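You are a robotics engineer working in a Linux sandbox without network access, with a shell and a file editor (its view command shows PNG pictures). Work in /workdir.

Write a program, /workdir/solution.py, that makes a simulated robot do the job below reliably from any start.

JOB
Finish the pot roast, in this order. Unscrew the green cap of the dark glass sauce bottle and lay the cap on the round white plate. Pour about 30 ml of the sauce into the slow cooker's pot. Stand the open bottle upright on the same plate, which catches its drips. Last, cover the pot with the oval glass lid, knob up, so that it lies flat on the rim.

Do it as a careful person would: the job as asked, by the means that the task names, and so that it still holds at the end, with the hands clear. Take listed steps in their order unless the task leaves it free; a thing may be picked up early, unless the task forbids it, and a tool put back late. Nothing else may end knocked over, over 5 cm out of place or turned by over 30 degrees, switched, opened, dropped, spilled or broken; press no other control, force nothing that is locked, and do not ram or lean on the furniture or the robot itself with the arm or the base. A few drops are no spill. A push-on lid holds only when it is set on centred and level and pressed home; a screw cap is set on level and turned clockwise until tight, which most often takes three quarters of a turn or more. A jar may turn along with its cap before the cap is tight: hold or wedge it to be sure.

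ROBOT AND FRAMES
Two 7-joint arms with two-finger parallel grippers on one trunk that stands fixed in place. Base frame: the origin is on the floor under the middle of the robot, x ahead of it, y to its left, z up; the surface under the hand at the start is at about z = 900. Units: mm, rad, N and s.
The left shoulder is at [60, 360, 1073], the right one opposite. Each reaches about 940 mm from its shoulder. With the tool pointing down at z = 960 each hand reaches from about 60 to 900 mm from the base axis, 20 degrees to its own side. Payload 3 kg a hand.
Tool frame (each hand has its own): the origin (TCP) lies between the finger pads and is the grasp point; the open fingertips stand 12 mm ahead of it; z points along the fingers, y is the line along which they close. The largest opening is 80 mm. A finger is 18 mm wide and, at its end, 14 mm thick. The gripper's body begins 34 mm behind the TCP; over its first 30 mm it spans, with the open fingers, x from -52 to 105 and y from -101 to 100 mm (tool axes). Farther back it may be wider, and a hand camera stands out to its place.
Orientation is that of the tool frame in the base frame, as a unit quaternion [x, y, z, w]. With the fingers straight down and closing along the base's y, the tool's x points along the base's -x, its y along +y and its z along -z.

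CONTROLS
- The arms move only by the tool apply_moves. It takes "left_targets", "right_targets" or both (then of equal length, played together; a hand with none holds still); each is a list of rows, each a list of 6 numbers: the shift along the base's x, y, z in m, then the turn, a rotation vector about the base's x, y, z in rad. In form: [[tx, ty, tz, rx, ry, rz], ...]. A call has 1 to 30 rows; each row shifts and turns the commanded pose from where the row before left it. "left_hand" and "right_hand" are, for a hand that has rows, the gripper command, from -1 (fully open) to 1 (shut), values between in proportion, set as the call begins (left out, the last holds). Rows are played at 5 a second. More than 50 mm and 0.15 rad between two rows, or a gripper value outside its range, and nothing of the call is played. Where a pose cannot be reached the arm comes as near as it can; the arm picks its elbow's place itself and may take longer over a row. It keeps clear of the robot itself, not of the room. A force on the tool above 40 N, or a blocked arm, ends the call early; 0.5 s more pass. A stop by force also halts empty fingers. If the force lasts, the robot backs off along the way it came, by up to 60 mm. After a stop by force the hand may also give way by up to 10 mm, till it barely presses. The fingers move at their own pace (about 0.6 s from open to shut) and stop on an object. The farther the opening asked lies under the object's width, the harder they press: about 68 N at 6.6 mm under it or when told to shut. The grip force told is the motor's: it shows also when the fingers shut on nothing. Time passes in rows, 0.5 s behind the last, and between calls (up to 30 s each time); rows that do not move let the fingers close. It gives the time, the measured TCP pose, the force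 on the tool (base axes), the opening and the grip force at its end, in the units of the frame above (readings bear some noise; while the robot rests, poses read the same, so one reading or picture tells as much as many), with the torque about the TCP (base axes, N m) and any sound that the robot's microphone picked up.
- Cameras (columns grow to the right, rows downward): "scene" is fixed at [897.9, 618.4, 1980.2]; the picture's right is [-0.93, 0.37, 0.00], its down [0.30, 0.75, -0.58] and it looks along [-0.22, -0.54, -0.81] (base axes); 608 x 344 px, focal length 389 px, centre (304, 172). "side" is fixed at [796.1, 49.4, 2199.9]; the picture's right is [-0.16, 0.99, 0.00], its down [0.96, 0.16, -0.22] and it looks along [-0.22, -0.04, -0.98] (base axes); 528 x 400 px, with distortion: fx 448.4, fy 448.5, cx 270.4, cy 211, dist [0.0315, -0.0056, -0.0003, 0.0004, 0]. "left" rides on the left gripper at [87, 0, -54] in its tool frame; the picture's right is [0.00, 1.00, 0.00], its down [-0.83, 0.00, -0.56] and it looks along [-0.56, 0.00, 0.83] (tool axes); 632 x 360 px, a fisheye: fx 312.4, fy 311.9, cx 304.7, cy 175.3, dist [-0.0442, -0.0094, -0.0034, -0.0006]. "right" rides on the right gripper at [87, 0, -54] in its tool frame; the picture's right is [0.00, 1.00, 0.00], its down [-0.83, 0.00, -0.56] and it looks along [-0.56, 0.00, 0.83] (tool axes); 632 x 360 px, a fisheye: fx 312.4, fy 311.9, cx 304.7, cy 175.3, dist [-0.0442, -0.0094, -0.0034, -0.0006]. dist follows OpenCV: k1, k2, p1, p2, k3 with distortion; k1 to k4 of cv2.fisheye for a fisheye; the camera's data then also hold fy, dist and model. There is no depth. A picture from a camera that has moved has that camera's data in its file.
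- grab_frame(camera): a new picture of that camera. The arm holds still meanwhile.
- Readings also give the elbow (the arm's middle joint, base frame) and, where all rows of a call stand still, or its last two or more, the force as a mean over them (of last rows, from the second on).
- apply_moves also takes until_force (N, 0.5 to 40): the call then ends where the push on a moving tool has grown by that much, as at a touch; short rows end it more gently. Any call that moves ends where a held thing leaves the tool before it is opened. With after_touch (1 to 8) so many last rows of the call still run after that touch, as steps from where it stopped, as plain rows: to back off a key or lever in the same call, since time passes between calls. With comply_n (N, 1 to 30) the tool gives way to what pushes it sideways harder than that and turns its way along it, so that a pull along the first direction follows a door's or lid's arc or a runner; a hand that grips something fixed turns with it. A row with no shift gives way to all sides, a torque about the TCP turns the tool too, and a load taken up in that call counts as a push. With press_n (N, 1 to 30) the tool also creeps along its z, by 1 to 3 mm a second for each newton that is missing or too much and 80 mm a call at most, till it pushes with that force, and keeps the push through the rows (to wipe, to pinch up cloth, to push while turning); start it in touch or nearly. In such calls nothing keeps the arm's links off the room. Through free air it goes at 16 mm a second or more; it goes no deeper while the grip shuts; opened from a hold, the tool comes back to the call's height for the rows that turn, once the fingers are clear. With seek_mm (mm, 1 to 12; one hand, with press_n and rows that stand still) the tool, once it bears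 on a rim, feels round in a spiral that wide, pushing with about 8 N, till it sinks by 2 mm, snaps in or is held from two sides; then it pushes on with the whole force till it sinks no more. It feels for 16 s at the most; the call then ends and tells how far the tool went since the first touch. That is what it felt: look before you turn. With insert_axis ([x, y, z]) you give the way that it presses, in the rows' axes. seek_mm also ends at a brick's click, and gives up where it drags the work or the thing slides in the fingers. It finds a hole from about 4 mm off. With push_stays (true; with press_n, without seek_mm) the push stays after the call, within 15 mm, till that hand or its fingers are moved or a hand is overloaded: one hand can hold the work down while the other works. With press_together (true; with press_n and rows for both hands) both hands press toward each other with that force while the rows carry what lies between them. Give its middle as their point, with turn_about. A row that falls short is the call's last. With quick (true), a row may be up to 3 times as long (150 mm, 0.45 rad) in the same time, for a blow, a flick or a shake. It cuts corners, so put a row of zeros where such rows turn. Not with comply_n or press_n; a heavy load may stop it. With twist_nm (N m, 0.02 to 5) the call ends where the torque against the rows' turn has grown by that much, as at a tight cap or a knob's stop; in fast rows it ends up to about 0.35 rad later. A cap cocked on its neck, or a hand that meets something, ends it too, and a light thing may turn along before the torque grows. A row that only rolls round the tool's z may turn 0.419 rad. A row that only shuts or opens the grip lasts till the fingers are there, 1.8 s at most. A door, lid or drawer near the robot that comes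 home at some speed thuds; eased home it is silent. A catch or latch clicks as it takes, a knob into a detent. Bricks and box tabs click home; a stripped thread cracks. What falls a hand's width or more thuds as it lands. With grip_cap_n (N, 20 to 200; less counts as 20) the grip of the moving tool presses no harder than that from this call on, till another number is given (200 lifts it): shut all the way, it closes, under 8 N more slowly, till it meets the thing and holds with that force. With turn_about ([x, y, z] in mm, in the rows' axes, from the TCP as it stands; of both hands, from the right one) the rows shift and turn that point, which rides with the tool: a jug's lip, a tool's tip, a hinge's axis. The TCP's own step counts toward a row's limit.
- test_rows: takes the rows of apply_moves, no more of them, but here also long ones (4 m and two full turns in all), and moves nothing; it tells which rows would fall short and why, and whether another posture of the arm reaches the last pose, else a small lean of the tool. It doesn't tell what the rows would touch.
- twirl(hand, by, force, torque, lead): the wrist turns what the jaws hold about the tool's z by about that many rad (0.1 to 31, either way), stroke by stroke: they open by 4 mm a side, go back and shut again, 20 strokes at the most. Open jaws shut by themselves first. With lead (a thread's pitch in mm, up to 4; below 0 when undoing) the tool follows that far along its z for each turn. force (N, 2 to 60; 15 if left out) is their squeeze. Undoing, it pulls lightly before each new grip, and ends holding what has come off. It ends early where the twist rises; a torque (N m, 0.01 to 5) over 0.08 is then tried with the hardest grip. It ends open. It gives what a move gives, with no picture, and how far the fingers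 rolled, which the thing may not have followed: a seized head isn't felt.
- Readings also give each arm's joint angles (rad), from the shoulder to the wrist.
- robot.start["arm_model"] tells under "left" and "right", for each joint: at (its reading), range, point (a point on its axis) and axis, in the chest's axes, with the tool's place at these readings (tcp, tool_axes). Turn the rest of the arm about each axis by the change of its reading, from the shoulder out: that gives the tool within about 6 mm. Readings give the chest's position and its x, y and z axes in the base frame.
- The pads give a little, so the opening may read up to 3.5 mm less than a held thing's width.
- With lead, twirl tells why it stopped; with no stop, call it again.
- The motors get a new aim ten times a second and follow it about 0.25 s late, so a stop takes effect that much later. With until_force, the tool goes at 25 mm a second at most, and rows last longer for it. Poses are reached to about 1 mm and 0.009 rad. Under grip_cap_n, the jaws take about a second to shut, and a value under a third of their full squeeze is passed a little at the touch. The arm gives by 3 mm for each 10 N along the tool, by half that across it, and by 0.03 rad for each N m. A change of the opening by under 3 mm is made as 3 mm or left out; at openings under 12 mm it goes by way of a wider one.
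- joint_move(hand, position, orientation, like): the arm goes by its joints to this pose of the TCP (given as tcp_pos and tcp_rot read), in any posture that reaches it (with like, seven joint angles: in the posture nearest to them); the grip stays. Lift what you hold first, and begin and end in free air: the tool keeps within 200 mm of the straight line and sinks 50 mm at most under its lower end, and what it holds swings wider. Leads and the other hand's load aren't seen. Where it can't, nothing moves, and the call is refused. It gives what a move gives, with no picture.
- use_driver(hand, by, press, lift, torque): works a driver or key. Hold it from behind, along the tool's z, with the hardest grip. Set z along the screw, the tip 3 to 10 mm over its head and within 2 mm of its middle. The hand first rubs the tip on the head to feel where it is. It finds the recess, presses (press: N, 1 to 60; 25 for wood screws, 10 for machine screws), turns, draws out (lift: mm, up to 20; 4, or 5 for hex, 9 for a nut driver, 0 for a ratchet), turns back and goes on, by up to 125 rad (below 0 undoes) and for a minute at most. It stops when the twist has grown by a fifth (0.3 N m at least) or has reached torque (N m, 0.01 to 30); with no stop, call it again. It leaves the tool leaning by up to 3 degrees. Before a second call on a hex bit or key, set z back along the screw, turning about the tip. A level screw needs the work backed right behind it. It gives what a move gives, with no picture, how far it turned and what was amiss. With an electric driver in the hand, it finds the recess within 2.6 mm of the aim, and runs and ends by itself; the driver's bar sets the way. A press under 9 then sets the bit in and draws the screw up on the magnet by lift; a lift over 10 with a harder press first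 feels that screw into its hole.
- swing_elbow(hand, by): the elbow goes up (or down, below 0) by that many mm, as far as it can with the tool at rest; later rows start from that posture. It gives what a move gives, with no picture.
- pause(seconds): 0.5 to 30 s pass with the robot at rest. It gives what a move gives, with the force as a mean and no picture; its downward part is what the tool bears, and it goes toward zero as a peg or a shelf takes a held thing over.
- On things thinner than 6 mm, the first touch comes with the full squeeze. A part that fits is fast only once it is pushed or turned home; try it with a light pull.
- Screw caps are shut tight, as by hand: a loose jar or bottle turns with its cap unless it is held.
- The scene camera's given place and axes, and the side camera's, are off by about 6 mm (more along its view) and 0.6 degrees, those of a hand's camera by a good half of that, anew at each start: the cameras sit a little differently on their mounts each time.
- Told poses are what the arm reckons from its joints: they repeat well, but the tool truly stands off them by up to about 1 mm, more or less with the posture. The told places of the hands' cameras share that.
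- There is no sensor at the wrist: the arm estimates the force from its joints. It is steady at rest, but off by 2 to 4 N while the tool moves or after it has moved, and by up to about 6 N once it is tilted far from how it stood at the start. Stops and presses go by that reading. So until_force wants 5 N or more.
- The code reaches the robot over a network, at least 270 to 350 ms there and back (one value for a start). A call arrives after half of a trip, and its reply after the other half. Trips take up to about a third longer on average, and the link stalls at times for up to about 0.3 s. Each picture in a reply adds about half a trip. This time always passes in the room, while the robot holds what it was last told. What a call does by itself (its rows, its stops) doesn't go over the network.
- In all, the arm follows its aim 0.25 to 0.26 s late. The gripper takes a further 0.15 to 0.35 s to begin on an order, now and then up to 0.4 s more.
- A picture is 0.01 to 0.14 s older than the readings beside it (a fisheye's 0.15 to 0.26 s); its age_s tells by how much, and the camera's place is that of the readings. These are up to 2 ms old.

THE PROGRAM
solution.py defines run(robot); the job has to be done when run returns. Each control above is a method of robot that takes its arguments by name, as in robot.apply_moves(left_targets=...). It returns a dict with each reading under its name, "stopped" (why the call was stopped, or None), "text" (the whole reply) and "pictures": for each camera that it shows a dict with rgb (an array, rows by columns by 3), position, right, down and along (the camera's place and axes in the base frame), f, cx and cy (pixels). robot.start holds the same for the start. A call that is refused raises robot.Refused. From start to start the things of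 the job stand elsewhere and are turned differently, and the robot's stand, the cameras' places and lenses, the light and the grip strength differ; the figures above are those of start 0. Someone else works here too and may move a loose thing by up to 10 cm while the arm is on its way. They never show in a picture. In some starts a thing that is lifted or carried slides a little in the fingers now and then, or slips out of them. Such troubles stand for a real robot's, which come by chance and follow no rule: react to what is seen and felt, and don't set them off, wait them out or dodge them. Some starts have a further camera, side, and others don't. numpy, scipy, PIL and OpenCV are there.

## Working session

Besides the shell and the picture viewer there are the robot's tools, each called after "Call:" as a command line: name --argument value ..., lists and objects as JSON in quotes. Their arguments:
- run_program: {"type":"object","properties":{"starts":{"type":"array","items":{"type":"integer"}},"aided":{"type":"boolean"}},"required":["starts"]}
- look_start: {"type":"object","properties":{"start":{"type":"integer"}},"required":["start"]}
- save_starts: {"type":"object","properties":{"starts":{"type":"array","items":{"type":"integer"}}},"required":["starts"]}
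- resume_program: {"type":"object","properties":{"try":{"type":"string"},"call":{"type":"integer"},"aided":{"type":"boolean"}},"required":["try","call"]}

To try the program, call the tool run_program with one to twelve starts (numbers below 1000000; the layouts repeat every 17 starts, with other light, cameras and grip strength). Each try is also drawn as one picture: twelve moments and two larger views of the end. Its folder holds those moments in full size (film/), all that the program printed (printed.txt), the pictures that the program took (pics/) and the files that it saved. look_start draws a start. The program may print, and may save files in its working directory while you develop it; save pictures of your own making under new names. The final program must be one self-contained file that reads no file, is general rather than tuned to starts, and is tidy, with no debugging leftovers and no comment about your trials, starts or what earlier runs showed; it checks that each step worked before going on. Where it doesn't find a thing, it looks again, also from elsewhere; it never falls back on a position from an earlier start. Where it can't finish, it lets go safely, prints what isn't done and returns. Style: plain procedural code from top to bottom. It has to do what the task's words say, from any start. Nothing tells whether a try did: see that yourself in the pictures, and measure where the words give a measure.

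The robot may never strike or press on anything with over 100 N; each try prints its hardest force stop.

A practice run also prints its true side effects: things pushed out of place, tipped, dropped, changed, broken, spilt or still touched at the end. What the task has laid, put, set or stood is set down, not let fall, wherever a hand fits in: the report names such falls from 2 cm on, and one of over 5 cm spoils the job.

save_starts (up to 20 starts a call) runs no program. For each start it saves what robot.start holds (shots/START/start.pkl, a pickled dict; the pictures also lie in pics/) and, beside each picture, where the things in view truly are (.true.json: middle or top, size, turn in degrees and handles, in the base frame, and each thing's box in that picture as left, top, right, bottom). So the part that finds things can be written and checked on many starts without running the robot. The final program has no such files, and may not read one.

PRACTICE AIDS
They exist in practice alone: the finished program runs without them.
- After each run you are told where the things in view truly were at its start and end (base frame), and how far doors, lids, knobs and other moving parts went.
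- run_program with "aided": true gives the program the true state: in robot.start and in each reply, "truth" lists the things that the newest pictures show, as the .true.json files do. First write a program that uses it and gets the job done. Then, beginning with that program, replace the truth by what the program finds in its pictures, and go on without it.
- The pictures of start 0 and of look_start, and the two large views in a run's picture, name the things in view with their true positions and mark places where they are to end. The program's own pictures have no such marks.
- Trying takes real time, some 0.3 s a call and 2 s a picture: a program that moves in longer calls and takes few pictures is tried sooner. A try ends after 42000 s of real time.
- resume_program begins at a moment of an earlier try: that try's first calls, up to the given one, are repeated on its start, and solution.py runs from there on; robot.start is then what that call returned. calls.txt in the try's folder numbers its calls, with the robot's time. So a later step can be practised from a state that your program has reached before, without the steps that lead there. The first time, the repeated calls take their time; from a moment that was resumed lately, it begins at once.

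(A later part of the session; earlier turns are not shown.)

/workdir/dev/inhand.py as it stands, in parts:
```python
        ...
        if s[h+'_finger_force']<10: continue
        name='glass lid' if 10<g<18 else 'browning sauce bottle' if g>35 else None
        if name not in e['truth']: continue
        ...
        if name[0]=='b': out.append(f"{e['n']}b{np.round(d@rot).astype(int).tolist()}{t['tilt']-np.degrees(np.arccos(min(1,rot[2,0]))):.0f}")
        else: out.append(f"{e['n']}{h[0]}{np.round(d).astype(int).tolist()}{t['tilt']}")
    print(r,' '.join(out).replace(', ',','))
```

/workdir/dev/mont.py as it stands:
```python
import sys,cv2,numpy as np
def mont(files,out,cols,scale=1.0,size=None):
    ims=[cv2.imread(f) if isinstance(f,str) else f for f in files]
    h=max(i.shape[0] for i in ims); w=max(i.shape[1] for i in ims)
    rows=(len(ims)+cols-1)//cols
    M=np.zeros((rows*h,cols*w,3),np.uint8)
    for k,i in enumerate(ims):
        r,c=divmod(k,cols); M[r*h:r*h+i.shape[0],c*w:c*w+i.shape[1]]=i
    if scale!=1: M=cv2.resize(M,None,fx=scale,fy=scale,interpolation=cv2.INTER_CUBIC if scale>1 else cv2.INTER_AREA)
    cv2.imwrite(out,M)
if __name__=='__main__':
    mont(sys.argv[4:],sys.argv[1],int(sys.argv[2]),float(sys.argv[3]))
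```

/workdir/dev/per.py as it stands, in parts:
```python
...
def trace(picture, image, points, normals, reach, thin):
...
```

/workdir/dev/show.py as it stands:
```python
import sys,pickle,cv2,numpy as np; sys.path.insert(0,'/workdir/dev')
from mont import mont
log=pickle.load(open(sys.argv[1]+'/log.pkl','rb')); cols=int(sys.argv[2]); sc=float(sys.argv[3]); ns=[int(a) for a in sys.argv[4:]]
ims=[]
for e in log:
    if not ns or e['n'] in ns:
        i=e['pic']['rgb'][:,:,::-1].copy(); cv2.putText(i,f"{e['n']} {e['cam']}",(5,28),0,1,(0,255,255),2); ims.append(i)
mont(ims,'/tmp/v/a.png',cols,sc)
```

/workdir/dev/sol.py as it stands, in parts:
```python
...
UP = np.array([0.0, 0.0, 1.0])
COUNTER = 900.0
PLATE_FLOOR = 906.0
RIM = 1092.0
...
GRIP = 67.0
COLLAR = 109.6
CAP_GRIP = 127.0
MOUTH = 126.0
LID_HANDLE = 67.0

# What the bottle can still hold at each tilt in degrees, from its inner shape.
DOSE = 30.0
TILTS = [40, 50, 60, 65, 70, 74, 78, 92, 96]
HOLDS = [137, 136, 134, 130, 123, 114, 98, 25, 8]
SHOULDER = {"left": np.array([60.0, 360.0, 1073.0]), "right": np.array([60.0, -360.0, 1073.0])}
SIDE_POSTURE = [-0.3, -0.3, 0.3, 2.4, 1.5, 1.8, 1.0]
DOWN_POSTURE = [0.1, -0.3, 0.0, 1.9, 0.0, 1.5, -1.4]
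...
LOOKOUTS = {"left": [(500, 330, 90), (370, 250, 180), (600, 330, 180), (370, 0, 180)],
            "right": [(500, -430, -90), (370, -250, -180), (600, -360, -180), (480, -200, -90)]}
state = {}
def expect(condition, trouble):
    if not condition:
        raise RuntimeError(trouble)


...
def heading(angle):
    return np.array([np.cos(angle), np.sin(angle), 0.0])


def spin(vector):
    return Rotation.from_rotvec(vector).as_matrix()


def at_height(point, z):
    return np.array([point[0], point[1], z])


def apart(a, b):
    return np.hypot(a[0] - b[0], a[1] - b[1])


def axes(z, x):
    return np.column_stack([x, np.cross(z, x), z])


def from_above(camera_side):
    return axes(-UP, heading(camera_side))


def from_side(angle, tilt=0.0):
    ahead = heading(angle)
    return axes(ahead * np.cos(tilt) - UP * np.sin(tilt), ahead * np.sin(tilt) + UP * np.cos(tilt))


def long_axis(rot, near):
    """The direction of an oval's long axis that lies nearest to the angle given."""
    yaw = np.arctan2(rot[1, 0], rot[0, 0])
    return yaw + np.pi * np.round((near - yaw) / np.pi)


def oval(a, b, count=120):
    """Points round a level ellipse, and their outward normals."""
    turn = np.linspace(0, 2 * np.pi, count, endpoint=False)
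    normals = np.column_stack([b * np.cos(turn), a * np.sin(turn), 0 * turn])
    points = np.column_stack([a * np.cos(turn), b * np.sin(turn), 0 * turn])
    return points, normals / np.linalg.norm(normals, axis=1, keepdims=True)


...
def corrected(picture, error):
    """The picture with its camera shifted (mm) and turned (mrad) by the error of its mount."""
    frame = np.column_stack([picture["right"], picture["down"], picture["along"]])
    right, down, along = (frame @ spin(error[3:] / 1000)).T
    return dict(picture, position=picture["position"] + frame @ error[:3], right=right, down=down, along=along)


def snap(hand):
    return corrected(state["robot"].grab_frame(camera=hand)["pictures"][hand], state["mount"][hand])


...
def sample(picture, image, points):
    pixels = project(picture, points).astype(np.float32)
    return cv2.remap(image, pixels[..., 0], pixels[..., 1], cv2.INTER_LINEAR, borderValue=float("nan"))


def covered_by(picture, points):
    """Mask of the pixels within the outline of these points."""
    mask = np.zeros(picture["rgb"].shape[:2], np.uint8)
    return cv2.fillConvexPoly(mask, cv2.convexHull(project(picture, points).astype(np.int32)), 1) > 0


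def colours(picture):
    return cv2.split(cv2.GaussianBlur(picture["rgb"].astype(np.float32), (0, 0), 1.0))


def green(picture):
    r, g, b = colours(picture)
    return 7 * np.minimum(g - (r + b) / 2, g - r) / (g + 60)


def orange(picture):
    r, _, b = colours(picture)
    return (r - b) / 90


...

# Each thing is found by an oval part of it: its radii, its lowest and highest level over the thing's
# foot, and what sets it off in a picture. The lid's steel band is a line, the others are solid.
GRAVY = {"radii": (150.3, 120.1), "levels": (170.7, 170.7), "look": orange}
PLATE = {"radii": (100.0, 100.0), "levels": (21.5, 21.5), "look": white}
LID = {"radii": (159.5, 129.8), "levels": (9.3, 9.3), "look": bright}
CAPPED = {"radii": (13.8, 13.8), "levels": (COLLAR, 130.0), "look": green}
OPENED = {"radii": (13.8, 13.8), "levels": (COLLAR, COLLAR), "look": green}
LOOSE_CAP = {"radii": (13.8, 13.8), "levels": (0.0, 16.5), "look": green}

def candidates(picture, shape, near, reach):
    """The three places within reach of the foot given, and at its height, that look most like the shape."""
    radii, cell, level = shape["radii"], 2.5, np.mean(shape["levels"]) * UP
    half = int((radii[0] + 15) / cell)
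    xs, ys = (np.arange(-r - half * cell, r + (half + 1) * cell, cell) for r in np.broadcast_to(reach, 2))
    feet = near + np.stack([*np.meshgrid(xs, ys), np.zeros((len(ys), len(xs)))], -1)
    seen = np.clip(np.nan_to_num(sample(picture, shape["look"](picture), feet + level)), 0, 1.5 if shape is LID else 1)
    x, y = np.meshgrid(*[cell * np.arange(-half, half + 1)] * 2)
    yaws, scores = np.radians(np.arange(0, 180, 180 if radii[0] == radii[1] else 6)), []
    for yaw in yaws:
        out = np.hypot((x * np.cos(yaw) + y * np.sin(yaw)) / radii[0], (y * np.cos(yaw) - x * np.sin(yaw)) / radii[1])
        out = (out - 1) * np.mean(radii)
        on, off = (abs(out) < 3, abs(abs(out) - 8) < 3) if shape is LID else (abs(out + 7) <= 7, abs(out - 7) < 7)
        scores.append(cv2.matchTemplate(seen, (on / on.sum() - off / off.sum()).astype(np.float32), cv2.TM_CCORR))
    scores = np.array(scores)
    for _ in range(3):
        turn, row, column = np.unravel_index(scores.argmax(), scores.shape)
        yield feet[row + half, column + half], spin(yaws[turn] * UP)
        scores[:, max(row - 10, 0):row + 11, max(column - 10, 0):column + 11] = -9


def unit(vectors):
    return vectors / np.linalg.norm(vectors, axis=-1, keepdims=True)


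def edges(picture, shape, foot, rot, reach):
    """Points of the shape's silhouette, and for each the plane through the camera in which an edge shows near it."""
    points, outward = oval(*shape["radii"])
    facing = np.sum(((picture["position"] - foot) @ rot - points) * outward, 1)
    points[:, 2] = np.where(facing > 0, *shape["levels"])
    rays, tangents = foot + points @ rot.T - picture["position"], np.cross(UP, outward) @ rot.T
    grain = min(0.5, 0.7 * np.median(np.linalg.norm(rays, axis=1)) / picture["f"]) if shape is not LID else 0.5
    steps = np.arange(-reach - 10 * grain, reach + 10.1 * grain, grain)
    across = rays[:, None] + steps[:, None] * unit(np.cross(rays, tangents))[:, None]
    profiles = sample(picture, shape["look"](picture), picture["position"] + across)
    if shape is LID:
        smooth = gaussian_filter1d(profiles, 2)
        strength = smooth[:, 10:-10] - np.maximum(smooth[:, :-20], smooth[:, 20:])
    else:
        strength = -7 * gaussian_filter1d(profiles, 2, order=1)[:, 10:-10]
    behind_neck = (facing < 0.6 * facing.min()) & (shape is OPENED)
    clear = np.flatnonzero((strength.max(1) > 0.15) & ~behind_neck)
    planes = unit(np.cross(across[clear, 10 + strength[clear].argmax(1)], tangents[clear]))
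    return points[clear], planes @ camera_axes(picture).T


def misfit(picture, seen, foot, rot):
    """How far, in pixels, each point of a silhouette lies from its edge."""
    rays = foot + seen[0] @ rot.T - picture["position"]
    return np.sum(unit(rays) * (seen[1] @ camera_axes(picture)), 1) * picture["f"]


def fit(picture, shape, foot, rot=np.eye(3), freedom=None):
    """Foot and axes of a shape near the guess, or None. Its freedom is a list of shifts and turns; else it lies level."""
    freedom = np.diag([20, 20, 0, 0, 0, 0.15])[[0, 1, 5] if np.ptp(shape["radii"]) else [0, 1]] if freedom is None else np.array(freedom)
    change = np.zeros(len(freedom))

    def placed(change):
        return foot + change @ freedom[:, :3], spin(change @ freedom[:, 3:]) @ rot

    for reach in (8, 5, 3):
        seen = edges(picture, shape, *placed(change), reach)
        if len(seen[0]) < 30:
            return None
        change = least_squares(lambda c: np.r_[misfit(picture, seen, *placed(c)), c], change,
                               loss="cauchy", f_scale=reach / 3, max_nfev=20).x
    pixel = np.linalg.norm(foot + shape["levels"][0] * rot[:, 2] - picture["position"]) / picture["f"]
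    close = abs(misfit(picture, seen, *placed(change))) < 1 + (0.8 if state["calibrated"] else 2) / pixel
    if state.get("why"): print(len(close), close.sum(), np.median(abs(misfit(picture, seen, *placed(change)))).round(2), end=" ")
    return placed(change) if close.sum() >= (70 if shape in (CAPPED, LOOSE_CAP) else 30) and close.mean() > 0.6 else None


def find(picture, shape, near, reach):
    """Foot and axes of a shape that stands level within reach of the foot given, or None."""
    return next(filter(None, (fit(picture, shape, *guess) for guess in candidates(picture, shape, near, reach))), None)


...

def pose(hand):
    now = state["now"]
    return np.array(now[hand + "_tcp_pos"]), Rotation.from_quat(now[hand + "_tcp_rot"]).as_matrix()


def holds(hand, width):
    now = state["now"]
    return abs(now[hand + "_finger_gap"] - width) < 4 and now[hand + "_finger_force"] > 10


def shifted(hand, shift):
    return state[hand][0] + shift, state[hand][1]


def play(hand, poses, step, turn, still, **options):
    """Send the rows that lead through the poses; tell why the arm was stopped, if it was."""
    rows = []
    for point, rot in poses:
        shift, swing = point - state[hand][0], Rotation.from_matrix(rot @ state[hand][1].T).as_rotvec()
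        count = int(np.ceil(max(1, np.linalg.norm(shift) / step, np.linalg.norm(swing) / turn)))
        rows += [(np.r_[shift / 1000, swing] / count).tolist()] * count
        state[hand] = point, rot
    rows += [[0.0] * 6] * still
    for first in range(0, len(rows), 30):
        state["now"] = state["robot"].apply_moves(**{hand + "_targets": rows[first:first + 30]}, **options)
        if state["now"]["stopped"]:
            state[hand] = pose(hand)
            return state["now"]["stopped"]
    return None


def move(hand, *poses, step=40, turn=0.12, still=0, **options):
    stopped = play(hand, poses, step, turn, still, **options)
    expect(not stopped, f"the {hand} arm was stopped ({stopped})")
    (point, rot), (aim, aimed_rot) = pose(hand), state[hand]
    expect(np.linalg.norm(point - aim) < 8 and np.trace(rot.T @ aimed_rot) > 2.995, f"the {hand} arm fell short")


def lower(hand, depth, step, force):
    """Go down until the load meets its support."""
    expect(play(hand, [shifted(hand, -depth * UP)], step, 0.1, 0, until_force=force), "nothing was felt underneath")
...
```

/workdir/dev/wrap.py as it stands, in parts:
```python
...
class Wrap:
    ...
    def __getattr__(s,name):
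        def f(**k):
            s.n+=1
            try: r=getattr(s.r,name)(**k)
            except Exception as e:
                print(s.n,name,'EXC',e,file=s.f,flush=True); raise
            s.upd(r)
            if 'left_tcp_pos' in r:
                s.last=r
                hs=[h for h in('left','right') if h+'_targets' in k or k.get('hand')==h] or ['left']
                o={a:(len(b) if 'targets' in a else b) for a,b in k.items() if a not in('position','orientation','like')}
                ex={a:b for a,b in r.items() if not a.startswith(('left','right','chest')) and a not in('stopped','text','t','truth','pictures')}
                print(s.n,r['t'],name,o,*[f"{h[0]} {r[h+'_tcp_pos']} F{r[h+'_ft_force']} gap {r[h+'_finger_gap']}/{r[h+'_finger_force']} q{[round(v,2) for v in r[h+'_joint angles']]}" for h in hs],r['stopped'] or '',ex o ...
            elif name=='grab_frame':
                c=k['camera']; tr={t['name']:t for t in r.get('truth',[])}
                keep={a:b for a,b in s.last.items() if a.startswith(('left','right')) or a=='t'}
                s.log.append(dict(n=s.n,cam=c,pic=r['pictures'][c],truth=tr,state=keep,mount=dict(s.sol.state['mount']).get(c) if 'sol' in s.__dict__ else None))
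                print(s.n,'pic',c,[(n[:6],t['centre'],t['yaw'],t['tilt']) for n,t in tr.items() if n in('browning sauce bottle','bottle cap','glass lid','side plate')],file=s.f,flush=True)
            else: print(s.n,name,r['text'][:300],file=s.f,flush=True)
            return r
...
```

View /tmp/v/a.png

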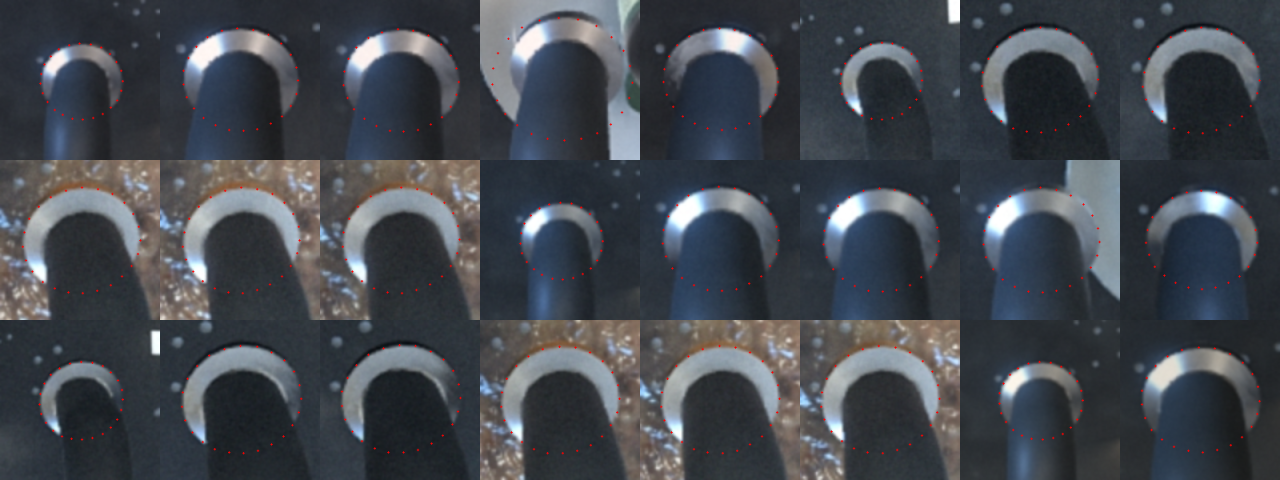

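```bash
cd /workdir && cat > /tmp/t5.py <<'E'
import sys; sys.path.insert(0,'/workdir/dev')
from sol import *; import sol; from data import *
np.set_printoptions(precision=1,suppress=True,linewidth=170)
state['calibrated']=True
def steel(p): return np.log(np.min(colours(p),0)+15)/1.2
BOSS={"radii":(11,11),"levels":(0,0),"look":steel}
for r in sys.argv[1:]:
    out=[]; o2=[]; o3=[]
    for e in log(r):
        h=e['cam']
        if h=='scene' or e['mount'] is None: continue
        s=e['state']; p=np.array(s[h+'_tcp_pos']); rot=Rotation.from_quat(s[h+'_tcp_rot']).as_matrix(); pic=corrected(e['pic'],e['mount']); A=e['all']
        if 10<s[h+'_finger_gap']<18:
            u=unit(at_height(rot[:,0],0)); nom=p+46*u-31*UP
            f=fit(pic,BOSS,nom)
            out.append(f"{e['n']}{h[0]}"+(str(np.array([(f[0]-nom)@u,(f[0]-nom)@np.cross(UP,u)])) if f else 'None'))
        b=C(A['browning sauce bottle']) if 'browning sauce bottle' in A else None
        if p[2]>1350 and b is not None and b[2]==969 and e['n']>90:
            foot=b-63*UP; f=find(pic,OPENED,foot+[30,30,0],130); g=find(pic,CAPPED,foot+[30,30,0],130); o2.append(f"{e['n']}{h[0]} {f and (f[0]-foot)[:2]} {g and (g[0]-foot)[:2]}")
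        if h=='right' and rot[2,2]<-.9 and 'bottle cap' in A and C(A['bottle cap'])[2]<920 and p[2]>1050 and s['right_finger_gap']>30 and (p[2]>1350 or p[2]<1100):
            foot=C(A['bottle cap'])-8*UP; f=find(pic,LOOSE_CAP,foot+[10,10,0],60); c=next(candidates(pic,LOOSE_CAP,foot+[10,10,0],60))[0]; o3.append(f"{e['n']}{h[0]} {f and (f[0]-foot)[:2]} {(c-foot)[:2]}")
    for o in (out,o2,o3): print(r[-6:],' '.join(o).replace('  ',' ').replace('[ ','['))
E
OMP_NUM_THREADS=1 timeout 300 python3 /tmp/t5.py 015_start3 015_start4 015_start5 015_start7 015_start8;  python3 dev/show.py runs/015_start7 2 0.8 13 15 17 19 76 81
```

```text
start3 115r[-2.3 -0.2] 117r[-2.8 -0.6] 119r[-2.2 -0.3] 138l[2.1 -0.7] 140l[1.6 -0.8] 142l[2. -1.1] 144l[2. -1.1]
start3 99r [58.6 -62. ] None 105r [59.1 -62.2] None 128l [59.2 112.7] None
start3 78r [-0.3 1.2] [2.5 0. ] 89r None [0. 2.5] 93r None [0. 2.5] 99r None [0. 2.5] 105r None [0. 2.5]
start4 142r[-1.9 0. ] 144r[-0.6 0.7] 146r[-5.3 0.7] 165l[1.1 -0.4] 167l[2.6 -0.4] 169l[2.4 -0.5] 171l[2. -0.6]
start4 126r [65.6 -71. ] [22.1 -80.3] 132r [65.5 -71.5] None 155l [66.7 105.8] None
start4 105r [-0.4 0.8] [2.5 0. ] 116r None [0. 5.] 120r None [0. 5.] 126r None [0. 5.] 132r None [0. 5.]
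start5 138r[-1.9 0.5] 140r[-1.8 0.6] 142r[-1.6 0.9] 161l[1.1 -1.7] 163l[0.8 -1.7] 165l[1. -1.5] 167l[0.8 -1.7]
start5 122r [64.6 -53. ] None 128r [64.3 -53.1] None 151l [59.8 127.5] None
start5 101r [-0.5 -1.3] [2.5 -2.5] 112r None [0. 0.] 116r None [0. 0.] 122r None [0. 0.] 128r None [0. 0.]
start7 115r[-0.1 -0.5] 117r[-0.2 -0.7] 119r[-0. -1.6] 138l[0.7 -1.1] 140l[0.5 -1.3] 142l[0.9 -1.1] 144l[0.5 -1.3]
start7 99r [57.5 -78.2] None 105r [57.8 -78.3] None 128l [58.9 99.1] None
start7 78r None [0. 0.] 89r None [0. 2.5] 93r None [0. 2.5] 99r [1.5 4.6] [0. 2.5] 105r None [0. 2.5]
start8 115r[-0.8 0.3] 117r[-1.5 0.5] 119r[-0.1 0.5] 138l[1.6 1.7] 140l[1.6 1.6] 142l[1.2 1.4] 144l[0.5 2.2]
start8 99r [77.6 -59.7] None 105r [77.8 -59.8] None 128l [73.5 119. ] None
start8 78r [0.5 0.3] [2.5 0. ] 89r None [0. 2.5] 93r None [0. 2.5] 99r None [0. 2.5] 105r None [0. 2.5]
```

View /tmp/v/a.png

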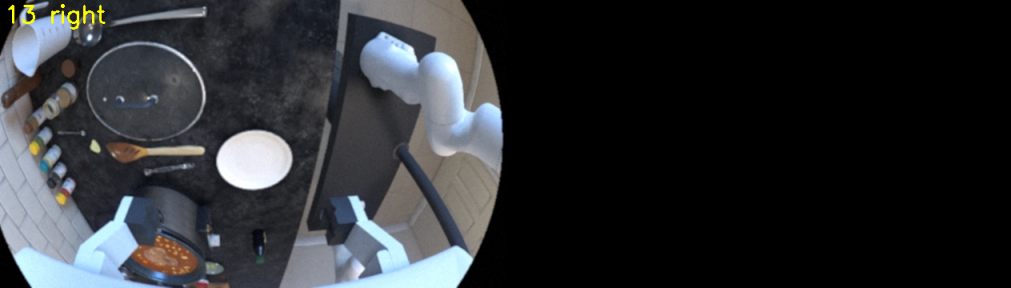

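```bash
cd /workdir && cp dev/sol.py dev/sol_v1.py && python3 - <<'E'
s=open('dev/sol.py').read()
head=s[:s.index("# Moves\n")]
head=head.replace('''LID_HANDLE = 67.0
''','''LIP = np.array([11.0, 0.0, MOUTH])
LID_HANDLE = 67.0
LID_BOSS = np.array([46.0, 0.0, 36.0])
''')
head=head.replace('''def at_height(point, z):''','''def level(angle):
    return spin(angle * UP)


def unit(vectors):
    return vectors / np.linalg.norm(vectors, axis=-1, keepdims=True)


def at_height(point, z):''',1)
head=head.replace('''def unit(vectors):
    return vectors / np.linalg.norm(vectors, axis=-1, keepdims=True)


def edges''','''def edges''')
head=head.replace('''def axes(z, x):
    return np.column_stack([x, np.cross(z, x), z])


def from_above(camera_side):
    return axes(-UP, heading(camera_side))


def from_side(angle, tilt=0.0):
    ahead = heading(angle)
    return axes(ahead * np.cos(tilt) - UP * np.sin(tilt), ahead * np.sin(tilt) + UP * np.cos(tilt))
''','''def from_above(camera_side):
    return level(camera_side) @ np.diag([1, -1, -1])


def from_side(angle):
    return level(angle) @ np.fliplr(np.diag([1, -1, 1]))
''')
head=head.replace("    return points, normals / np.linalg.norm(normals, axis=1, keepdims=True)","    return points, unit(normals)")
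head=head.replace('''

# Each thing is found''','''

def steel(picture):
    return np.log(np.min(colours(picture), 0) + 15) / 1.2


# Each thing is found''')
head=head.replace('''LOOSE_CAP = {''','''BOSS = {"radii": (11.0, 11.0), "levels": (0.0, 0.0), "look": steel}
LOOSE_CAP = {''')
head=head.replace('''radii, cell, level = shape["radii"], 2.5, np.mean(shape["levels"]) * UP''','''radii, cell, rise = shape["radii"], 2.5, np.mean(shape["levels"]) * UP''').replace("feet + level)","feet + rise)")
head=head.replace("spin(yaws[turn] * UP)","level(yaws[turn])")
import re
head=re.sub(r'    if state.get\("why"\).*\n','',head)
head=head.replace("70 if shape in (CAPPED, LOOSE_CAP) else 30","70 if shape is CAPPED else 30")
head+='''def loose_cap(picture, near, reach):
    """Where the cap lies, whichever way up, within reach of the place given, or None."""
    for foot, _ in candidates(picture, LOOSE_CAP, near, reach):
        rings = sample(picture, green(picture), foot + 8 * UP + np.array([oval(5, 5)[0], oval(28, 28)[0]]))
        inside, around = np.mean(rings > 0.4, 1)
        if inside > 0.8 and around < 0.25:
            return foot
    return None


'''
body='''# Moves

def pose(hand):
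    now = state["now"]
    return np.array(now[hand + "_tcp_pos"]), Rotation.from_quat(now[hand + "_tcp_rot"]).as_matrix()


def shifted(hand, shift):
    return state[hand][0] + shift, state[hand][1]


def holds(hand):
    now = state["now"]
    narrowest, widest = state["loads"][hand]["gap"]
    return narrowest < now[hand + "_finger_gap"] < widest and now[hand + "_finger_force"] > 10


def load_pose(hand):
    (point, rot), load = pose(hand), state["loads"][hand]
    return point + rot @ load["offset"], rot @ load["turned"]


def check_loads():
    """Note where each held thing has got to, and feel that it is still in the fingers."""
    for hand, load in list(state["loads"].items()):
        state[load["name"]] = load_pose(hand)[0]
        if not holds(hand):
            state["now"] = state["robot"].pause(seconds=1)
        if not holds(hand):
            del state["loads"][hand]
            raise RuntimeError(f"the {load['name']} is not in the {hand} hand's grip")


def play(hand, poses, step=40, turn=0.12, still=0, **options):
    """Send the rows that lead through the poses; tell why the arm was stopped, if it was."""
    rows, aims = [], [state[hand]]
    for point, rot in poses:
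        start, start_rot = aims[-1]
        shift, swing = point - start, Rotation.from_matrix(rot @ start_rot.T).as_rotvec()
        count = int(np.ceil(max(1, np.linalg.norm(shift) / step, np.linalg.norm(swing) / turn)))
        rows += [(np.r_[shift / 1000, swing] / count).tolist()] * count
        aims += [(start + shift * part, spin(swing * part) @ start_rot) for part in np.linspace(0, 1, count + 1)[1:]]
    rows += [[0.0] * 6] * still
    for first in range(0, len(rows), 30):
        state["now"] = state["robot"].apply_moves(**{hand + "_targets": rows[first:first + 30]}, **options)
        stopped = state["now"]["stopped"]
        state[hand] = pose(hand) if stopped else aims[:first + 31][-1]
        check_loads()
        if stopped:
            return stopped
    return None


def move(hand, *poses, **options):
    expect(not play(hand, poses, **options), f"the {hand} arm was stopped")
    (point, rot), (aim, aimed_rot) = pose(hand), state[hand]
    expect(np.linalg.norm(point - aim) < 8 and np.trace(rot.T @ aimed_rot) > 2.995, f"the {hand} arm fell short")


def carry(hand, *poses, step=25, turn=0.08, still=1, **options):
    """Move the held thing's foot and axes through these poses."""
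    load = state["loads"][hand]
    tool = [(foot - rot @ load["turned"].T @ load["offset"], rot @ load["turned"].T) for foot, rot in poses]
    move(hand, *tool, step=step, turn=turn, still=still, **options)


def lower(hand, depth):
    """Go down until the load meets its support."""
    expect(play(hand, [shifted(hand, -depth * UP)], step=2, until_force=6), "nothing was felt underneath")


def open_to(hand, opening):
    state["loads"].pop(hand, None)
    play(hand, [], still=2, **{hand + "_hand": 1 - opening / 40})


def grip(hand, force, name, gap, foot, rot):
    """Shut the fingers on a thing with this foot and these axes, and note how it sits between them."""
    play(hand, [], still=2, **{hand + "_hand": 1}, grip_cap_n=force)
    point, tool = pose(hand)
    foot = foot + tool[:, 1] * ((point - foot - rot[:, 2] * ((point - foot) @ rot[:, 2])) @ tool[:, 1])
    state["loads"][hand] = {"name": name, "gap": gap, "offset": (foot - point) @ tool, "turned": tool.T @ rot}
    check_loads()


def swing_to(hand, point, rot, posture):
    state["now"] = state["robot"].joint_move(hand=hand, position=point.tolist(), like=posture,
                                             orientation=Rotation.from_matrix(rot).as_quat().tolist())
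    state[hand] = pose(hand) if state["now"]["stopped"] else (point, rot)
    expect(not state["now"]["stopped"], f"the {hand} arm was stopped")


def lookout(hand, number=0):
    x, y, side = LOOKOUTS[hand][number]
    return np.array([x, y, 1370.0]), from_above(np.radians(side))


def park(hand):
    """Draw the empty hand back and up, out of the way of the other."""
    point, rot = state[hand]
    if point[2] < 1240:
        back = point - 70 * rot[:, 2] + 8 * UP
        play(hand, [(back, rot)], step=15)
        play(hand, [(at_height(back - 50 * rot[:, 2], max(back[2], 1170)), rot)])
    aside = np.array([430.0, 1.4 * SHOULDER[hand][1], 1340.0]), lookout(hand)[1]
    if rot[2, 2] > -0.7:
        move(hand, (np.array([430.0, 250.0, 1260.0]), from_side(-np.pi / 2)))
        swing_to(hand, *aside, DOWN_POSTURE)
    else:
        move(hand, aside)


def leaning(hand, point):
    """A turn that tilts a hanging tool away from its shoulder as far as the reach to the point needs."""
    outward = at_height(point - SHOULDER[hand], 0)
    reach = np.linalg.norm(outward)
    return spin(np.cross(outward / reach, UP) * np.clip((reach - 640) / 500, 0, 0.4))


def look_at(hand, point, camera_side, distance):
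    rot = leaning(hand, point) @ from_above(np.radians(camera_side))
    move(hand, (point - rot @ [87 - 0.44 * distance, 0, 0.9 * distance - 54], rot), still=1)
    return snap(hand)


def search(hand, name, shape, near, reach):
    """Look from one lookout after another until the shape shows on the counter near this place."""
    for number in range(len(LOOKOUTS[hand])):
        move(hand, lookout(hand, number), still=1)
        found = find(snap(hand), shape, at_height(near, COUNTER), reach)
        if found:
            return found
    raise RuntimeError(f"the {name} was not found")


def still_at(hand, shape, foot, allowed):
    """Look once more before acting, since someone may have moved the thing: its foot, or None."""
    found = find(snap(hand), shape, foot, allowed + 5)
    return found[0] if found and apart(found[0], foot) < allowed else None


# Pot, plate and cameras

def mount_error(pictures, shape, foot, rot):
    """How a camera sits on its mount, from several views of one shape, and where that shape is."""
    views = []
    for picture in pictures:
        found = find(picture, shape, foot, 30)
        expect(found, "a landmark was lost from view")
        views.append((picture, edges(picture, shape, *found, 5)))
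    spread = np.array([3, 3, 3, 5, 5, 5, 30, 30, 0.5 * (shape is GRAVY)])

    def placed(x):
        return foot + [x[6], x[7], 0], level(x[8]) @ rot

    def misfits(x):
        return [misfit(corrected(picture, x[:6]), seen, *placed(x)) for picture, seen in views]

    x = spread * least_squares(lambda x: np.concatenate(misfits(spread * x) + [x]), np.zeros(9),
                               loss="soft_l1", f_scale=0.7).x
    expect(max(np.median(abs(m)) for m in misfits(x)) < 1.5, "the views of a landmark disagree")
    return x[:6], placed(x)


def calibrate(hand, shape, found, sides):
    state["mount"][hand] = np.zeros(6)
    middle = found[0] + shape["levels"][0] * UP
    pictures = [snap(hand)] + [look_at(hand, middle, side, far) for side, far in zip(sides, (320, 280, 265))]
    state["mount"][hand], found = mount_error(pictures, shape, *found)
    return found


def find_plate():
    return search("right", "plate", PLATE, (430, -200), (250, 350))


def survey():
    move("right", lookout("right"))
    state["pot"] = calibrate("left", GRAVY, search("left", "pot", GRAVY, (750, 150), 220), (160, 240, 90))
    move("left", lookout("left"))
    state["plate"] = calibrate("right", PLATE, find_plate(), (-160, -90, -10))[0]
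    state["calibrated"] = True
    park("right")


def resting_place(name):
    """Where a thing is set down on its way: bottle and lid in front of the cooker, the cap on the plate."""
    pot, plate = state["pot"][0], state["plate"]
    return np.array({"bottle": [pot[0] - 320, np.clip(plate[1] + 160, 30, 200), COUNTER],
                     "lid": [pot[0] - 335, np.clip(plate[1] + 295, 110, 270), COUNTER],
                     "cap": [plate[0] + 38, plate[1], PLATE_FLOOR]}[name])


def set_down(hand):
    """Stand the load where it is if it hangs low; else bring it round the cooker to its resting place."""
    foot, rot = load_pose(hand)
    if foot[2] > COUNTER + 50:
        place, height = resting_place(state["loads"][hand]["name"]), foot[2] + 20
        upright = level(np.arctan2(-rot[0, 1], rot[1, 1]))
        lengthwise = level(np.pi / 2 if rot[0, 1] < -0.5 else -np.pi / 2)
        carry(hand, (at_height(foot, height), upright), (np.array([place[0], foot[1], height]), upright))
        carry(hand, (at_height(place, height), lengthwise), (place + 25 * UP, lengthwise))
    lower(hand, load_pose(hand)[0][2] - COUNTER + 15)


# The bottle

def cooker_outline():
    """Points round the pot, its handles and, on the side that faces the robot, its panel and dial."""
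    centre, rot = state["pot"]
    row = np.linspace(-1, 1, 12)[:, None]
    parts = [oval(180, 150)[0], [0, 160, 0] + row * [80, 0, 0], [45, 174, 0] + row * [22, 0, 0]]
    parts += [[end, 0, 0] + row * [0, 65, 0] for end in (-246, -210, 210, 246)]
    return centre + np.vstack(parts) @ level(long_axis(rot, np.pi / 2)).T


def clearance(point, angle, obstacles):
    """Room between obstacles and the left hand on its level way in to the point."""
    back, aside = ((obstacles - point) @ level(angle + np.pi))[:, :2].T
    parts = [(-12, 34, 56), (34, 215, 102), (215, 400, 70)]
    return min(np.hypot(np.maximum(0, np.maximum(near - back, back - far)), np.maximum(0, abs(aside) - half)).min()
               for near, far, half in parts)


def side_heading(point, keep_off_plate):
    """The best heading for the left hand to come level to the point, or None if there is no room."""
    bearing = np.arctan2(*(point - SHOULDER["left"])[1::-1])
    costs = {}
    for angle in np.radians(np.arange(-135, -30, 5)):
        wrist = [apart(point - back * heading(angle), SHOULDER["left"]) for back in (207, 320)]
        room = clearance(point, angle, cooker_outline())
        over_plate = keep_off_plate and clearance(point, angle, state["plate"] + oval(100, 100)[0]) < 5
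        if angle < bearing - 0.35 and room > 15 and min(wrist) > 280 and wrist[0] < 760 and not over_plate:
            costs[angle] = 20 * abs(angle + np.pi / 2) + max(0, 35 - room) + max(0, 320 - min(wrist))
    return min(costs, key=costs.get, default=None)


def bottle_sightings():
    """Feet of the bottle as one view after another shows it. Once it is open, its thin collar needs close looks."""
    if state["neck"] is CAPPED:
        middle = np.array([state["pot"][0][0] - 290, 50, COUNTER])
        for hand, number in [("left", 0), ("right", 0), ("left", 1), ("left", 2), ("left", 3), ("right", 1)]:
            move(hand, lookout(hand, number), still=1)
            picture = snap(hand)
            if hand == "right":
                park(hand)
            yield find(picture, CAPPED, middle, (190, 420))
    else:
        near = at_height(state["bottle"], COUNTER + 3)
        for side, far in [(-180, 220), (-150, 220), (-90, 260), (-210, 260)]:
            picture = look_at("right", near + COLLAR * UP, side, far)
            yield find(picture, OPENED, near, 130)


def find_bottle():
    """The foot of the standing bottle, once two views agree on it."""
    feet = []
    for foot, _ in filter(None, bottle_sightings()):
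        if any(apart(earlier, foot) < 15 for earlier in feet):
            park("right")
            return foot
        feet.append(foot)
    raise RuntimeError("the bottle was not found standing")


def bottle_still_at(hand, foot, allowed):
    foot = still_at(hand, state["neck"], foot, allowed)
    expect(foot is not None, "the bottle is no longer where it was")
    return foot


def neck_in_hand():
    """Where the bottle's collar is in the left tool's frame, with the fingers round the bottle."""
    picture, (point, rot) = snap("left"), pose("left")
    upright = rot[:, [1, 2, 0]]
    for slide in ([0, 0, 0], [-8, 0, 0], [0, 0, 8], [0, 0, -8], [-16, 0, 0]):
        found = fit(picture, state["neck"], point + rot @ slide - GRIP * rot[:, 0], upright, 20 * np.eye(3, 6))
        if found:
            return (found[0] + COLLAR * rot[:, 0] - point) @ rot
    raise RuntimeError("the neck of the bottle is not in view")


def see_bottle_in_hand():
    """Allow for it if the bottle has slid along or tipped between the fingers."""
    load, neck = state["loads"]["left"], neck_in_hand()
    expected = load["offset"] + COLLAR * load["turned"][:, 2]
    if np.hypot(*(neck - expected)[[0, 2]]) > 3.5:
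        tipped = np.arctan2(neck[2], neck[0]) - np.arctan2(expected[2], expected[0])
        load["turned"] = spin([0, -tipped, 0]) @ load["turned"]
        load["offset"] = neck - COLLAR * load["turned"][:, 2]


def shift_bottle(foot):
    """Lift the bottle by its cap from a cramped place to its resting place."""
    away = foot - state["pot"][0]
    rot = from_above(np.clip(np.arctan2(away[1], away[0]) % (2 * np.pi), 2.2, 3.9))
    open_to("left", 50)
    move("left", (foot + (CAP_GRIP + 150) * UP, rot), (foot + (CAP_GRIP + 70) * UP, rot), still=1)
    foot = bottle_still_at("left", foot, 15)
    move("left", (foot + (CAP_GRIP + 30) * UP, rot), (foot + (CAP_GRIP - 2) * UP, rot), step=15)
    bottle_still_at("left", foot, 5)
    grip("left", 45, "bottle", (18, 31), foot, np.eye(3))
    carry("left", (foot + 28 * UP, np.eye(3)), step=10)
    carry("left", (resting_place("bottle") + 28 * UP, np.eye(3)), step=15)
    lower("left", 40)
    open_to("left", 50)
    park("left")


def take_bottle():
    """See to it that the left hand holds the bottle from the side, just over its resting place."""
    if "left" in state["loads"]:
        return
    foot = find_bottle()
    if state["cramped"] or side_heading(foot, True) is None:
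        state["cramped"] = False
        shift_bottle(foot)
        foot = find_bottle()
    angle = side_heading(foot, True)
    expect(angle is not None, "there is no room for the hand beside the bottle")
    rot, ahead = from_side(angle), heading(angle)
    open_to("left", 80)
    swing_to("left", np.array([430.0, 180.0, 1260.0]), from_side(-np.pi / 2), SIDE_POSTURE)
    state["cramped"] = True
    move("left", *[(at_height(foot - 110 * ahead, z), rot) for z in (1200, 1095)], step=30, still=1)
    state["cramped"] = False
    foot = bottle_still_at("left", foot, 15)
    move("left", (foot - 75 * ahead + (GRIP + 15) * UP, rot), step=30)
    bottle_still_at("left", foot, 15)
    move("left", (foot + GRIP * UP, rot), step=20, still=1)
    neck = neck_in_hand()
    foot = at_height(pose("left")[0] + rot @ neck, COUNTER)
    move("left", (foot + GRIP * UP, rot), step=5)
    grip("left", 200, "bottle", (42, 50), foot, level(angle))
    state["loads"]["left"]["offset"] = neck_in_hand() - [COLLAR, 0, 0]
    carry("left", (foot + 28 * UP, level(angle)), step=10)
    see_bottle_in_hand()
    carry("left", (resting_place("bottle") + 28 * UP, level(-np.pi / 2)))


# The cap

def cap_is_on():
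    picture, (foot, rot) = snap("left"), load_pose("left")
    return np.mean(green(picture)[covered_by(picture, foot + (MOUTH * UP + oval(10, 10)[0]) @ rot.T)] > 0.4) > 0.4


def unscrew():
    """Undo the cap in short strokes, since the hands would meet in long ones, till a light pull lifts it."""
    see_bottle_in_hand()
    carry("left", (resting_place("bottle") + 28 * UP, level(-np.pi / 2)))
    foot, rot = load_pose("left")[0], from_above(-np.pi / 2)
    open_to("right", 44)
    move("right", (foot + [0, -120, CAP_GRIP + 200], rot), (foot + (CAP_GRIP + 64) * UP, rot), still=1)
    foot = bottle_still_at("right", foot, 10)
    move("right", (foot + (CAP_GRIP + 30) * UP, rot), (foot + CAP_GRIP * UP, rot), step=12)
    for stroke in range(16):
        move("right", (state["right"][0], level(-0.5) @ rot), turn=0.14)
        grip("right", 40 if stroke < 8 else 200, "cap", (23, 31), state["right"][0] - 13.5 * UP, level(-np.pi / 2 - 0.5))
        move("right", (state["right"][0] + 0.55 * UP, level(0.5) @ rot), turn=0.14, still=1)
        if stroke >= 3:
            before = pose("right")[0] - pose("left")[0]
            move("right", shifted("right", 4 * UP), step=2, still=2)
            if (pose("right")[0] - pose("left")[0] - before)[2] > 2.6:
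                move("right", shifted("right", 30 * UP), step=5, until_force=12)
                state["neck"] = OPENED
                move("right", shifted("right", [0, -60, 15]), step=20)
                return
            move("right", shifted("right", -4 * UP))
        open_to("right", 38)
    raise RuntimeError("the cap does not come off")


def open_bottle():
    take_bottle()
    if cap_is_on():
        state["neck"] = CAPPED
        unscrew()
    state["neck"] = OPENED
    expect(not cap_is_on(), "the cap is still on the bottle")


def find_cap():
    """Where the loose cap lies: looked for on the plate first, then round the place where it was last."""
    for number in range(len(LOOKOUTS["right"])):
        move("right", lookout("right", number), still=1)
        picture = snap("right")
        for near, reach in ((at_height(state["plate"], PLATE_FLOOR), 80), (at_height(state["cap"], COUNTER), 250)):
            foot = loose_cap(picture, near, reach)
            if foot is not None:
                return foot
    raise RuntimeError("the cap was not found")


def take_cap(foot):
    rot = from_above(-np.pi)
    open_to("right", 50)
    for height in (170, 70):
        move("right", (foot + height * UP, rot), still=1)
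        foot = loose_cap(snap("right"), foot, 25)
        expect(foot is not None, "the cap is no longer where it lay")
    play("right", [(foot + 40 * UP, rot), (foot + 14 * UP, rot)], step=5, until_force=6)
    grip("right", 40, "cap", (12, 34), pose("right")[0] - 13.5 * UP, level(-np.pi))
    move("right", shifted("right", 30 * UP), step=10)


def put_cap_on_plate():
    """Lay the held cap on the far half of the plate, with the fingers along the plate's edge."""
    for _ in range(3):
        carry("right", (at_height(state["plate"], 1090), level(-np.pi)), step=40, turn=0.12)
        state["plate"] = (find(snap("right"), PLATE, state["plate"], 130) or find_plate())[0]
        carry("right", *[(resting_place("cap") + height * UP, level(-np.pi)) for height in (110, 14)])
        if still_at("right", PLATE, state["plate"], 10) is not None:
            lower("right", 24)
            open_to("right", 38)
            park("right")
            return
    raise RuntimeError("the plate does not stay in its place")


def cap_lies_well():
    """Whether the cap lies on the plate and leaves room for the bottle."""
    state["plate"] = find_plate()[0]
    state["cap"] = find_cap()
    return 15 < apart(state["cap"], state["plate"]) < 75


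def lay_cap():
    """See to it that the cap lies on the plate, while the left hand keeps the bottle out of the way."""
    if "left" in state["loads"]:
        aside = at_height(resting_place("bottle") + [0, 170, 0], state["bottle"][2])
        carry("left", (aside, level(-np.pi / 2)))
    if "right" not in state["loads"]:
        if cap_lies_well():
            return
        on_plate = "left" not in state["loads"] and apart(state["bottle"], state["plate"]) < 100
        expect(not on_plate, "the cap is not on the plate, and the bottle is in the way")
        if "left" in state["loads"] and state["cap"][1] > aside[1] - 150:
            carry("left", (at_height(aside, 1150), level(-np.pi / 2)), (np.array([aside[0], 430, 1150]), level(-1.9)))
        take_cap(state["cap"])
    put_cap_on_plate()
    expect(cap_lies_well(), "the cap does not lie on the plate")


# The sauce

def pouring(degrees):
    """The bottle's foot and axes at this tilt, with its lip low over the gravy and its foot over the rim."""
    tilt = np.radians(degrees)
    rot = level(np.radians(-100)) @ spin([0, tilt, 0])
    lip = at_height(state["pot"][0] + [-40, -75, 0], RIM + 23 + max(MOUTH * np.cos(tilt), 25))
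    return lip - rot @ LIP, rot


def tilt_of_bottle():
    return np.degrees(np.arccos(load_pose("left")[1][2, 2]))


def tilt_after(degrees, amount):
    """The tilt at which the bottle holds this much less than at the tilt given."""
    return np.interp(amount - np.interp(degrees, TILTS, HOLDS), np.negative(HOLDS), TILTS)


def falling_sauce():
    """The number of dark pixels under the lip that are not the bottle's own."""
    picture, (foot, rot) = snap("left"), load_pose("left")
    lip = foot + rot @ LIP
    landing = at_height(lip, COUNTER + GRAVY["levels"][0])
    fall = covered_by(picture, np.vstack([lip + oval(8, 8, 12)[0], landing + oval(16, 16, 12)[0]]))
    red, gravy = colours(picture)[0], orange(picture) > 0.4
    disc = cv2.getStructuringElement(cv2.MORPH_ELLIPSE, (61, 61))
    bottle = cv2.dilate(cv2.morphologyEx((~gravy).astype(np.uint8), cv2.MORPH_OPEN, disc), np.ones((9, 9))) > 0
    return int(np.sum(fall & ~bottle & (red < 0.55 * np.median(red[gravy]))))


def tilt_to_first_drops():
    degrees = 50
    while degrees < 93:
        carry("left", pouring(degrees), turn=0.04, still=0)
        if falling_sauce() > 40:
            return tilt_of_bottle()
        degrees = min(degrees + 5, tilt_after(degrees, 3))
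    raise RuntimeError("no sauce comes from the bottle")


def pour():
    """Tilt until the first drops fall, which tells the fill; then tilt on to where the bottle holds one dose less."""
    take_bottle()
    foot, rot = load_pose("left")
    carry("left", (at_height(foot, 1150), rot), pouring(25), pouring(40), step=30)
    try:
        see_bottle_in_hand()
        if state["last tilt"] is None:
            state["last tilt"] = tilt_after(tilt_to_first_drops(), DOSE)
        else:
            carry("left", pouring(60), pouring(tilt_after(state["last tilt"], -DOSE)), turn=0.04)
        carry("left", pouring(state["last tilt"]), turn=0.015, still=20)
    finally:
        if "left" in state["loads"]:
            carry("left", *[pouring(min(degrees, tilt_of_bottle())) for degrees in (60, 45, 25)], step=30, turn=0.1, still=0)
    carry("left", (at_height(resting_place("bottle") + [0, 170, 0], 1150), level(-np.pi / 2)), step=30)


def stand_bottle():
    """See to it that the bottle stands on the plate, across from the cap."""
    for _ in range(3):
        lay_cap()
        if "left" not in state["loads"] and apart(find_bottle(), state["plate"]) < 45:
            return
        take_bottle()
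        away = at_height(state["plate"] - state["cap"], 0)
        place = at_height(state["plate"] + unit(away) * np.clip(56 - np.linalg.norm(away), 0, 30), PLATE_FLOOR)
        angle = side_heading(place, False)
        expect(angle is not None, "there is no room for the hand beside the plate")
        rot, waiting = level(angle), place - 130 * heading(angle) + 60 * UP
        move("right", lookout("right"))
        carry("left", (waiting, rot), step=30)
        see_bottle_in_hand()
        carry("left", (place + 35 * UP, rot), (place + 15 * UP, rot), step=20)
        if still_at("right", PLATE, state["plate"], 10) is None:
            carry("left", (place + 60 * UP, rot), (waiting, rot))
            continue
        lower("left", 30)
        open_to("left", 56)
        open_to("left", 80)
        move("left", shifted("left", -70 * heading(angle) + 8 * UP), step=15)
        bottle_still_at("left", place, 20)
        park("left")
        return
    raise RuntimeError("the plate does not stay in its place")


# The lid

def take_lid(hand, foot, rot, side, lean):
    """Grip the middle of the lid's handle, with the tool leaning about the handle's bar, and lift the lid."""
    rot = rot if rot[:, 0] @ heading(side) > 0 else rot @ level(np.pi)
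    tool = rot @ spin([-lean, 0, 0]) @ from_above(0)
    handle, boss = foot + LID_HANDLE * rot[:, 2], foot + rot @ LID_BOSS
    open_to(hand, 44)
    for back, step in ((45, 30), (0, 12)):
        move(hand, (handle - back * tool[:, 2], tool), step=step, still=1)
        picture = snap(hand)
        sightings = (fit(picture, BOSS, boss), boss), (fit(picture, LID, foot, rot), foot)
        expect(any(found and apart(found[0], place) < 5 for found, place in sightings), "the lid is no longer where it lay")
    grip(hand, 200, "lid", (11, 19), foot, rot)
    mark = boss_in_hand(hand)
    move(hand, shifted(hand, 25 * UP), step=6, still=1)
    return mark


def boss_in_hand(hand):
    """Where the steel boss at the end of the held lid's handle shows, against where it belongs; or None."""
    foot, rot = load_pose(hand)
    found = fit(snap(hand), BOSS, foot + rot @ LID_BOSS)
    return found and (found[0] - foot) @ rot - LID_BOSS


def lid_on_counter(hand, near, reach, side):
    foot, rot = search(hand, "lid", LID, near, reach)
    found = find(look_at(hand, foot, np.degrees(long_axis(rot, side)), 340), LID, foot, 130)
    expect(found and apart(found[0], foot) < 40, "the lid is no longer where it lay")
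    return found


def lid_on_pot():
    centre, rot = state["pot"]
    for side, far in ((180, 290), (150, 320), (90, 270)):
        picture = look_at("left", at_height(centre, RIM), side, far)
        found = fit(picture, LID, at_height(centre, RIM), rot, np.diag([10, 10, 5, 0.05, 0.05, 0.1]))
        if found:
            return found
    raise RuntimeError("the lid is not seen on the pot")


def bring_lid():
    """Carry the lid over the bottle to its resting place, which the left hand reaches."""
    foot, rot = lid_on_counter("right", (560, -150), (400, 450), -np.pi)
    if apart(foot, resting_place("lid")) > 100:
        take_lid("right", foot, rot, -np.pi, 0)
        move("right", shifted("right", 120 * UP), step=25)
        set_down("right")
        open_to("right", 44)
    park("right")


def check_pot():
    centre = state["pot"][0]
    found = find(look_at("left", at_height(centre, RIM), 180, 290), GRAVY, centre, 130)
    expect(found, "the pot was not found")
    if apart(found[0], centre) > 5:
        state["pot"] = found


def cover():
    """Centre the lid in the rim and let go just over its seat, since pressing it down would jolt the pot."""
    if apart(state["lid"], state["pot"][0]) < 60:
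        foot, rot = lid_on_pot()
    else:
        check_pot()
        foot, rot = lid_on_counter("left", resting_place("lid"), 200, np.pi / 2)
    seat, flat = at_height(state["pot"][0] + state["seat shift"], RIM), level(long_axis(state["pot"][1], np.pi / 2))
    mark = take_lid("left", foot, rot, np.pi / 2, np.clip((apart(seat, SHOULDER["left"]) - 670) / 270, 0, 0.4))
    carry("left", (at_height(foot, RIM + 35), flat), (seat + 35 * UP, flat), (seat + 18 * UP, flat), still=2)
    if mark is not None and state["regrips"] < 2:
        now = boss_in_hand("left")
        state["regrips"] += now is None or apart(now, mark) > 2
        expect(now is not None and apart(now, mark) <= 2, "the lid has slid in the fingers")
    for height in (11, 4):
        error = seat + height * UP - load_pose("left")[0]
        if play("left", [shifted("left", error)], step=1.2, still=1, until_force=6):
            break
    open_to("left", 44)
    move("left", shifted("left", -50 * state["left"][1][:, 2]), step=15)
    foot, rot = lid_on_pot()
    if np.hypot(*rot[:2, 2]) > np.radians(1.1):
        state["seat shift"] += 2 * unit(at_height(rot[:, 2], 0))
        raise RuntimeError("the lid rides on the edge of the rim")
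    park("left")


# The job

def free_hands(keep_bottle):
    """Set down what the hands hold and draw them clear. A cap that is still screwed on is just let go."""
    for hand in ("right", "left"):
        if hand == "left" and keep_bottle and hand in state["loads"]:
            continue
        for _ in range(2):
            try:
                if hand in state["loads"] and (hand == "left" or state["neck"] is OPENED):
                    set_down(hand)
                open_to(hand, 80 if state[hand][1][2, 2] > -0.7 else 50)
                park(hand)
                break
            except (RuntimeError, state["robot"].Refused) as trouble:
                print(f"While freeing the {hand} hand: {trouble}")


def run(robot):
    state.update({"robot": robot, "now": robot.start, "calibrated": False, "loads": {}, "neck": CAPPED, "cramped": False,
                  "mount": {"left": np.zeros(6), "right": np.zeros(6)}, "last tilt": None, "lid": np.zeros(3),
                  "seat shift": np.zeros(3), "regrips": 0})
    state.update(left=pose("left"), right=pose("right"))
    steps = [(survey, "find pot and plate"), (open_bottle, "unscrew the cap"), (lay_cap, "lay the cap on the plate"),
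             (pour, "pour the sauce"), (stand_bottle, "stand the bottle on the plate"), (bring_lid, "fetch the lid"),
             (cover, "cover the pot"), (stand_bottle, "see that cap and bottle are still on the plate")]
    for number, (step, aim) in enumerate(steps):
        for tries_left in reversed(range(5)):
            try:
                step()
                break
            except (RuntimeError, robot.Refused) as trouble:
                print(f"Trying to {aim}: {trouble}")
                free_hands(keep_bottle=tries_left > 0 and step in (open_bottle, lay_cap) and state["neck"] is OPENED)
        else:
            print("Not done:", "; ".join(aim for _, aim in steps[number:]))
            return
    print("Done")
'''
open('dev/sol.py','w').write(head+body)
E
python3 -c "
import sys; sys.path.insert(0,'dev'); import sol, sol_v1, numpy as np
print(np.abs(sol.from_side(.7)-sol_v1.from_side(.7)).max(), np.abs(sol.from_above(.7)-sol_v1.from_above(.7)).max())
print(np.abs(sol.level(1.)@sol.spin([-.3,0,0])@sol.from_above(0)-sol.spin(-.3*sol.heading(1.))@sol.from_above(1.)).max())"; python3 -m pyflakes dev/sol.py 2>&1 | head; wc -l dev/sol.py
```

```text
1.1102230246251565e-16 1.1102230246251565e-16
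1.1102230246251565e-16
python3.13: No module named pyflakes
911 dev/sol.py
```

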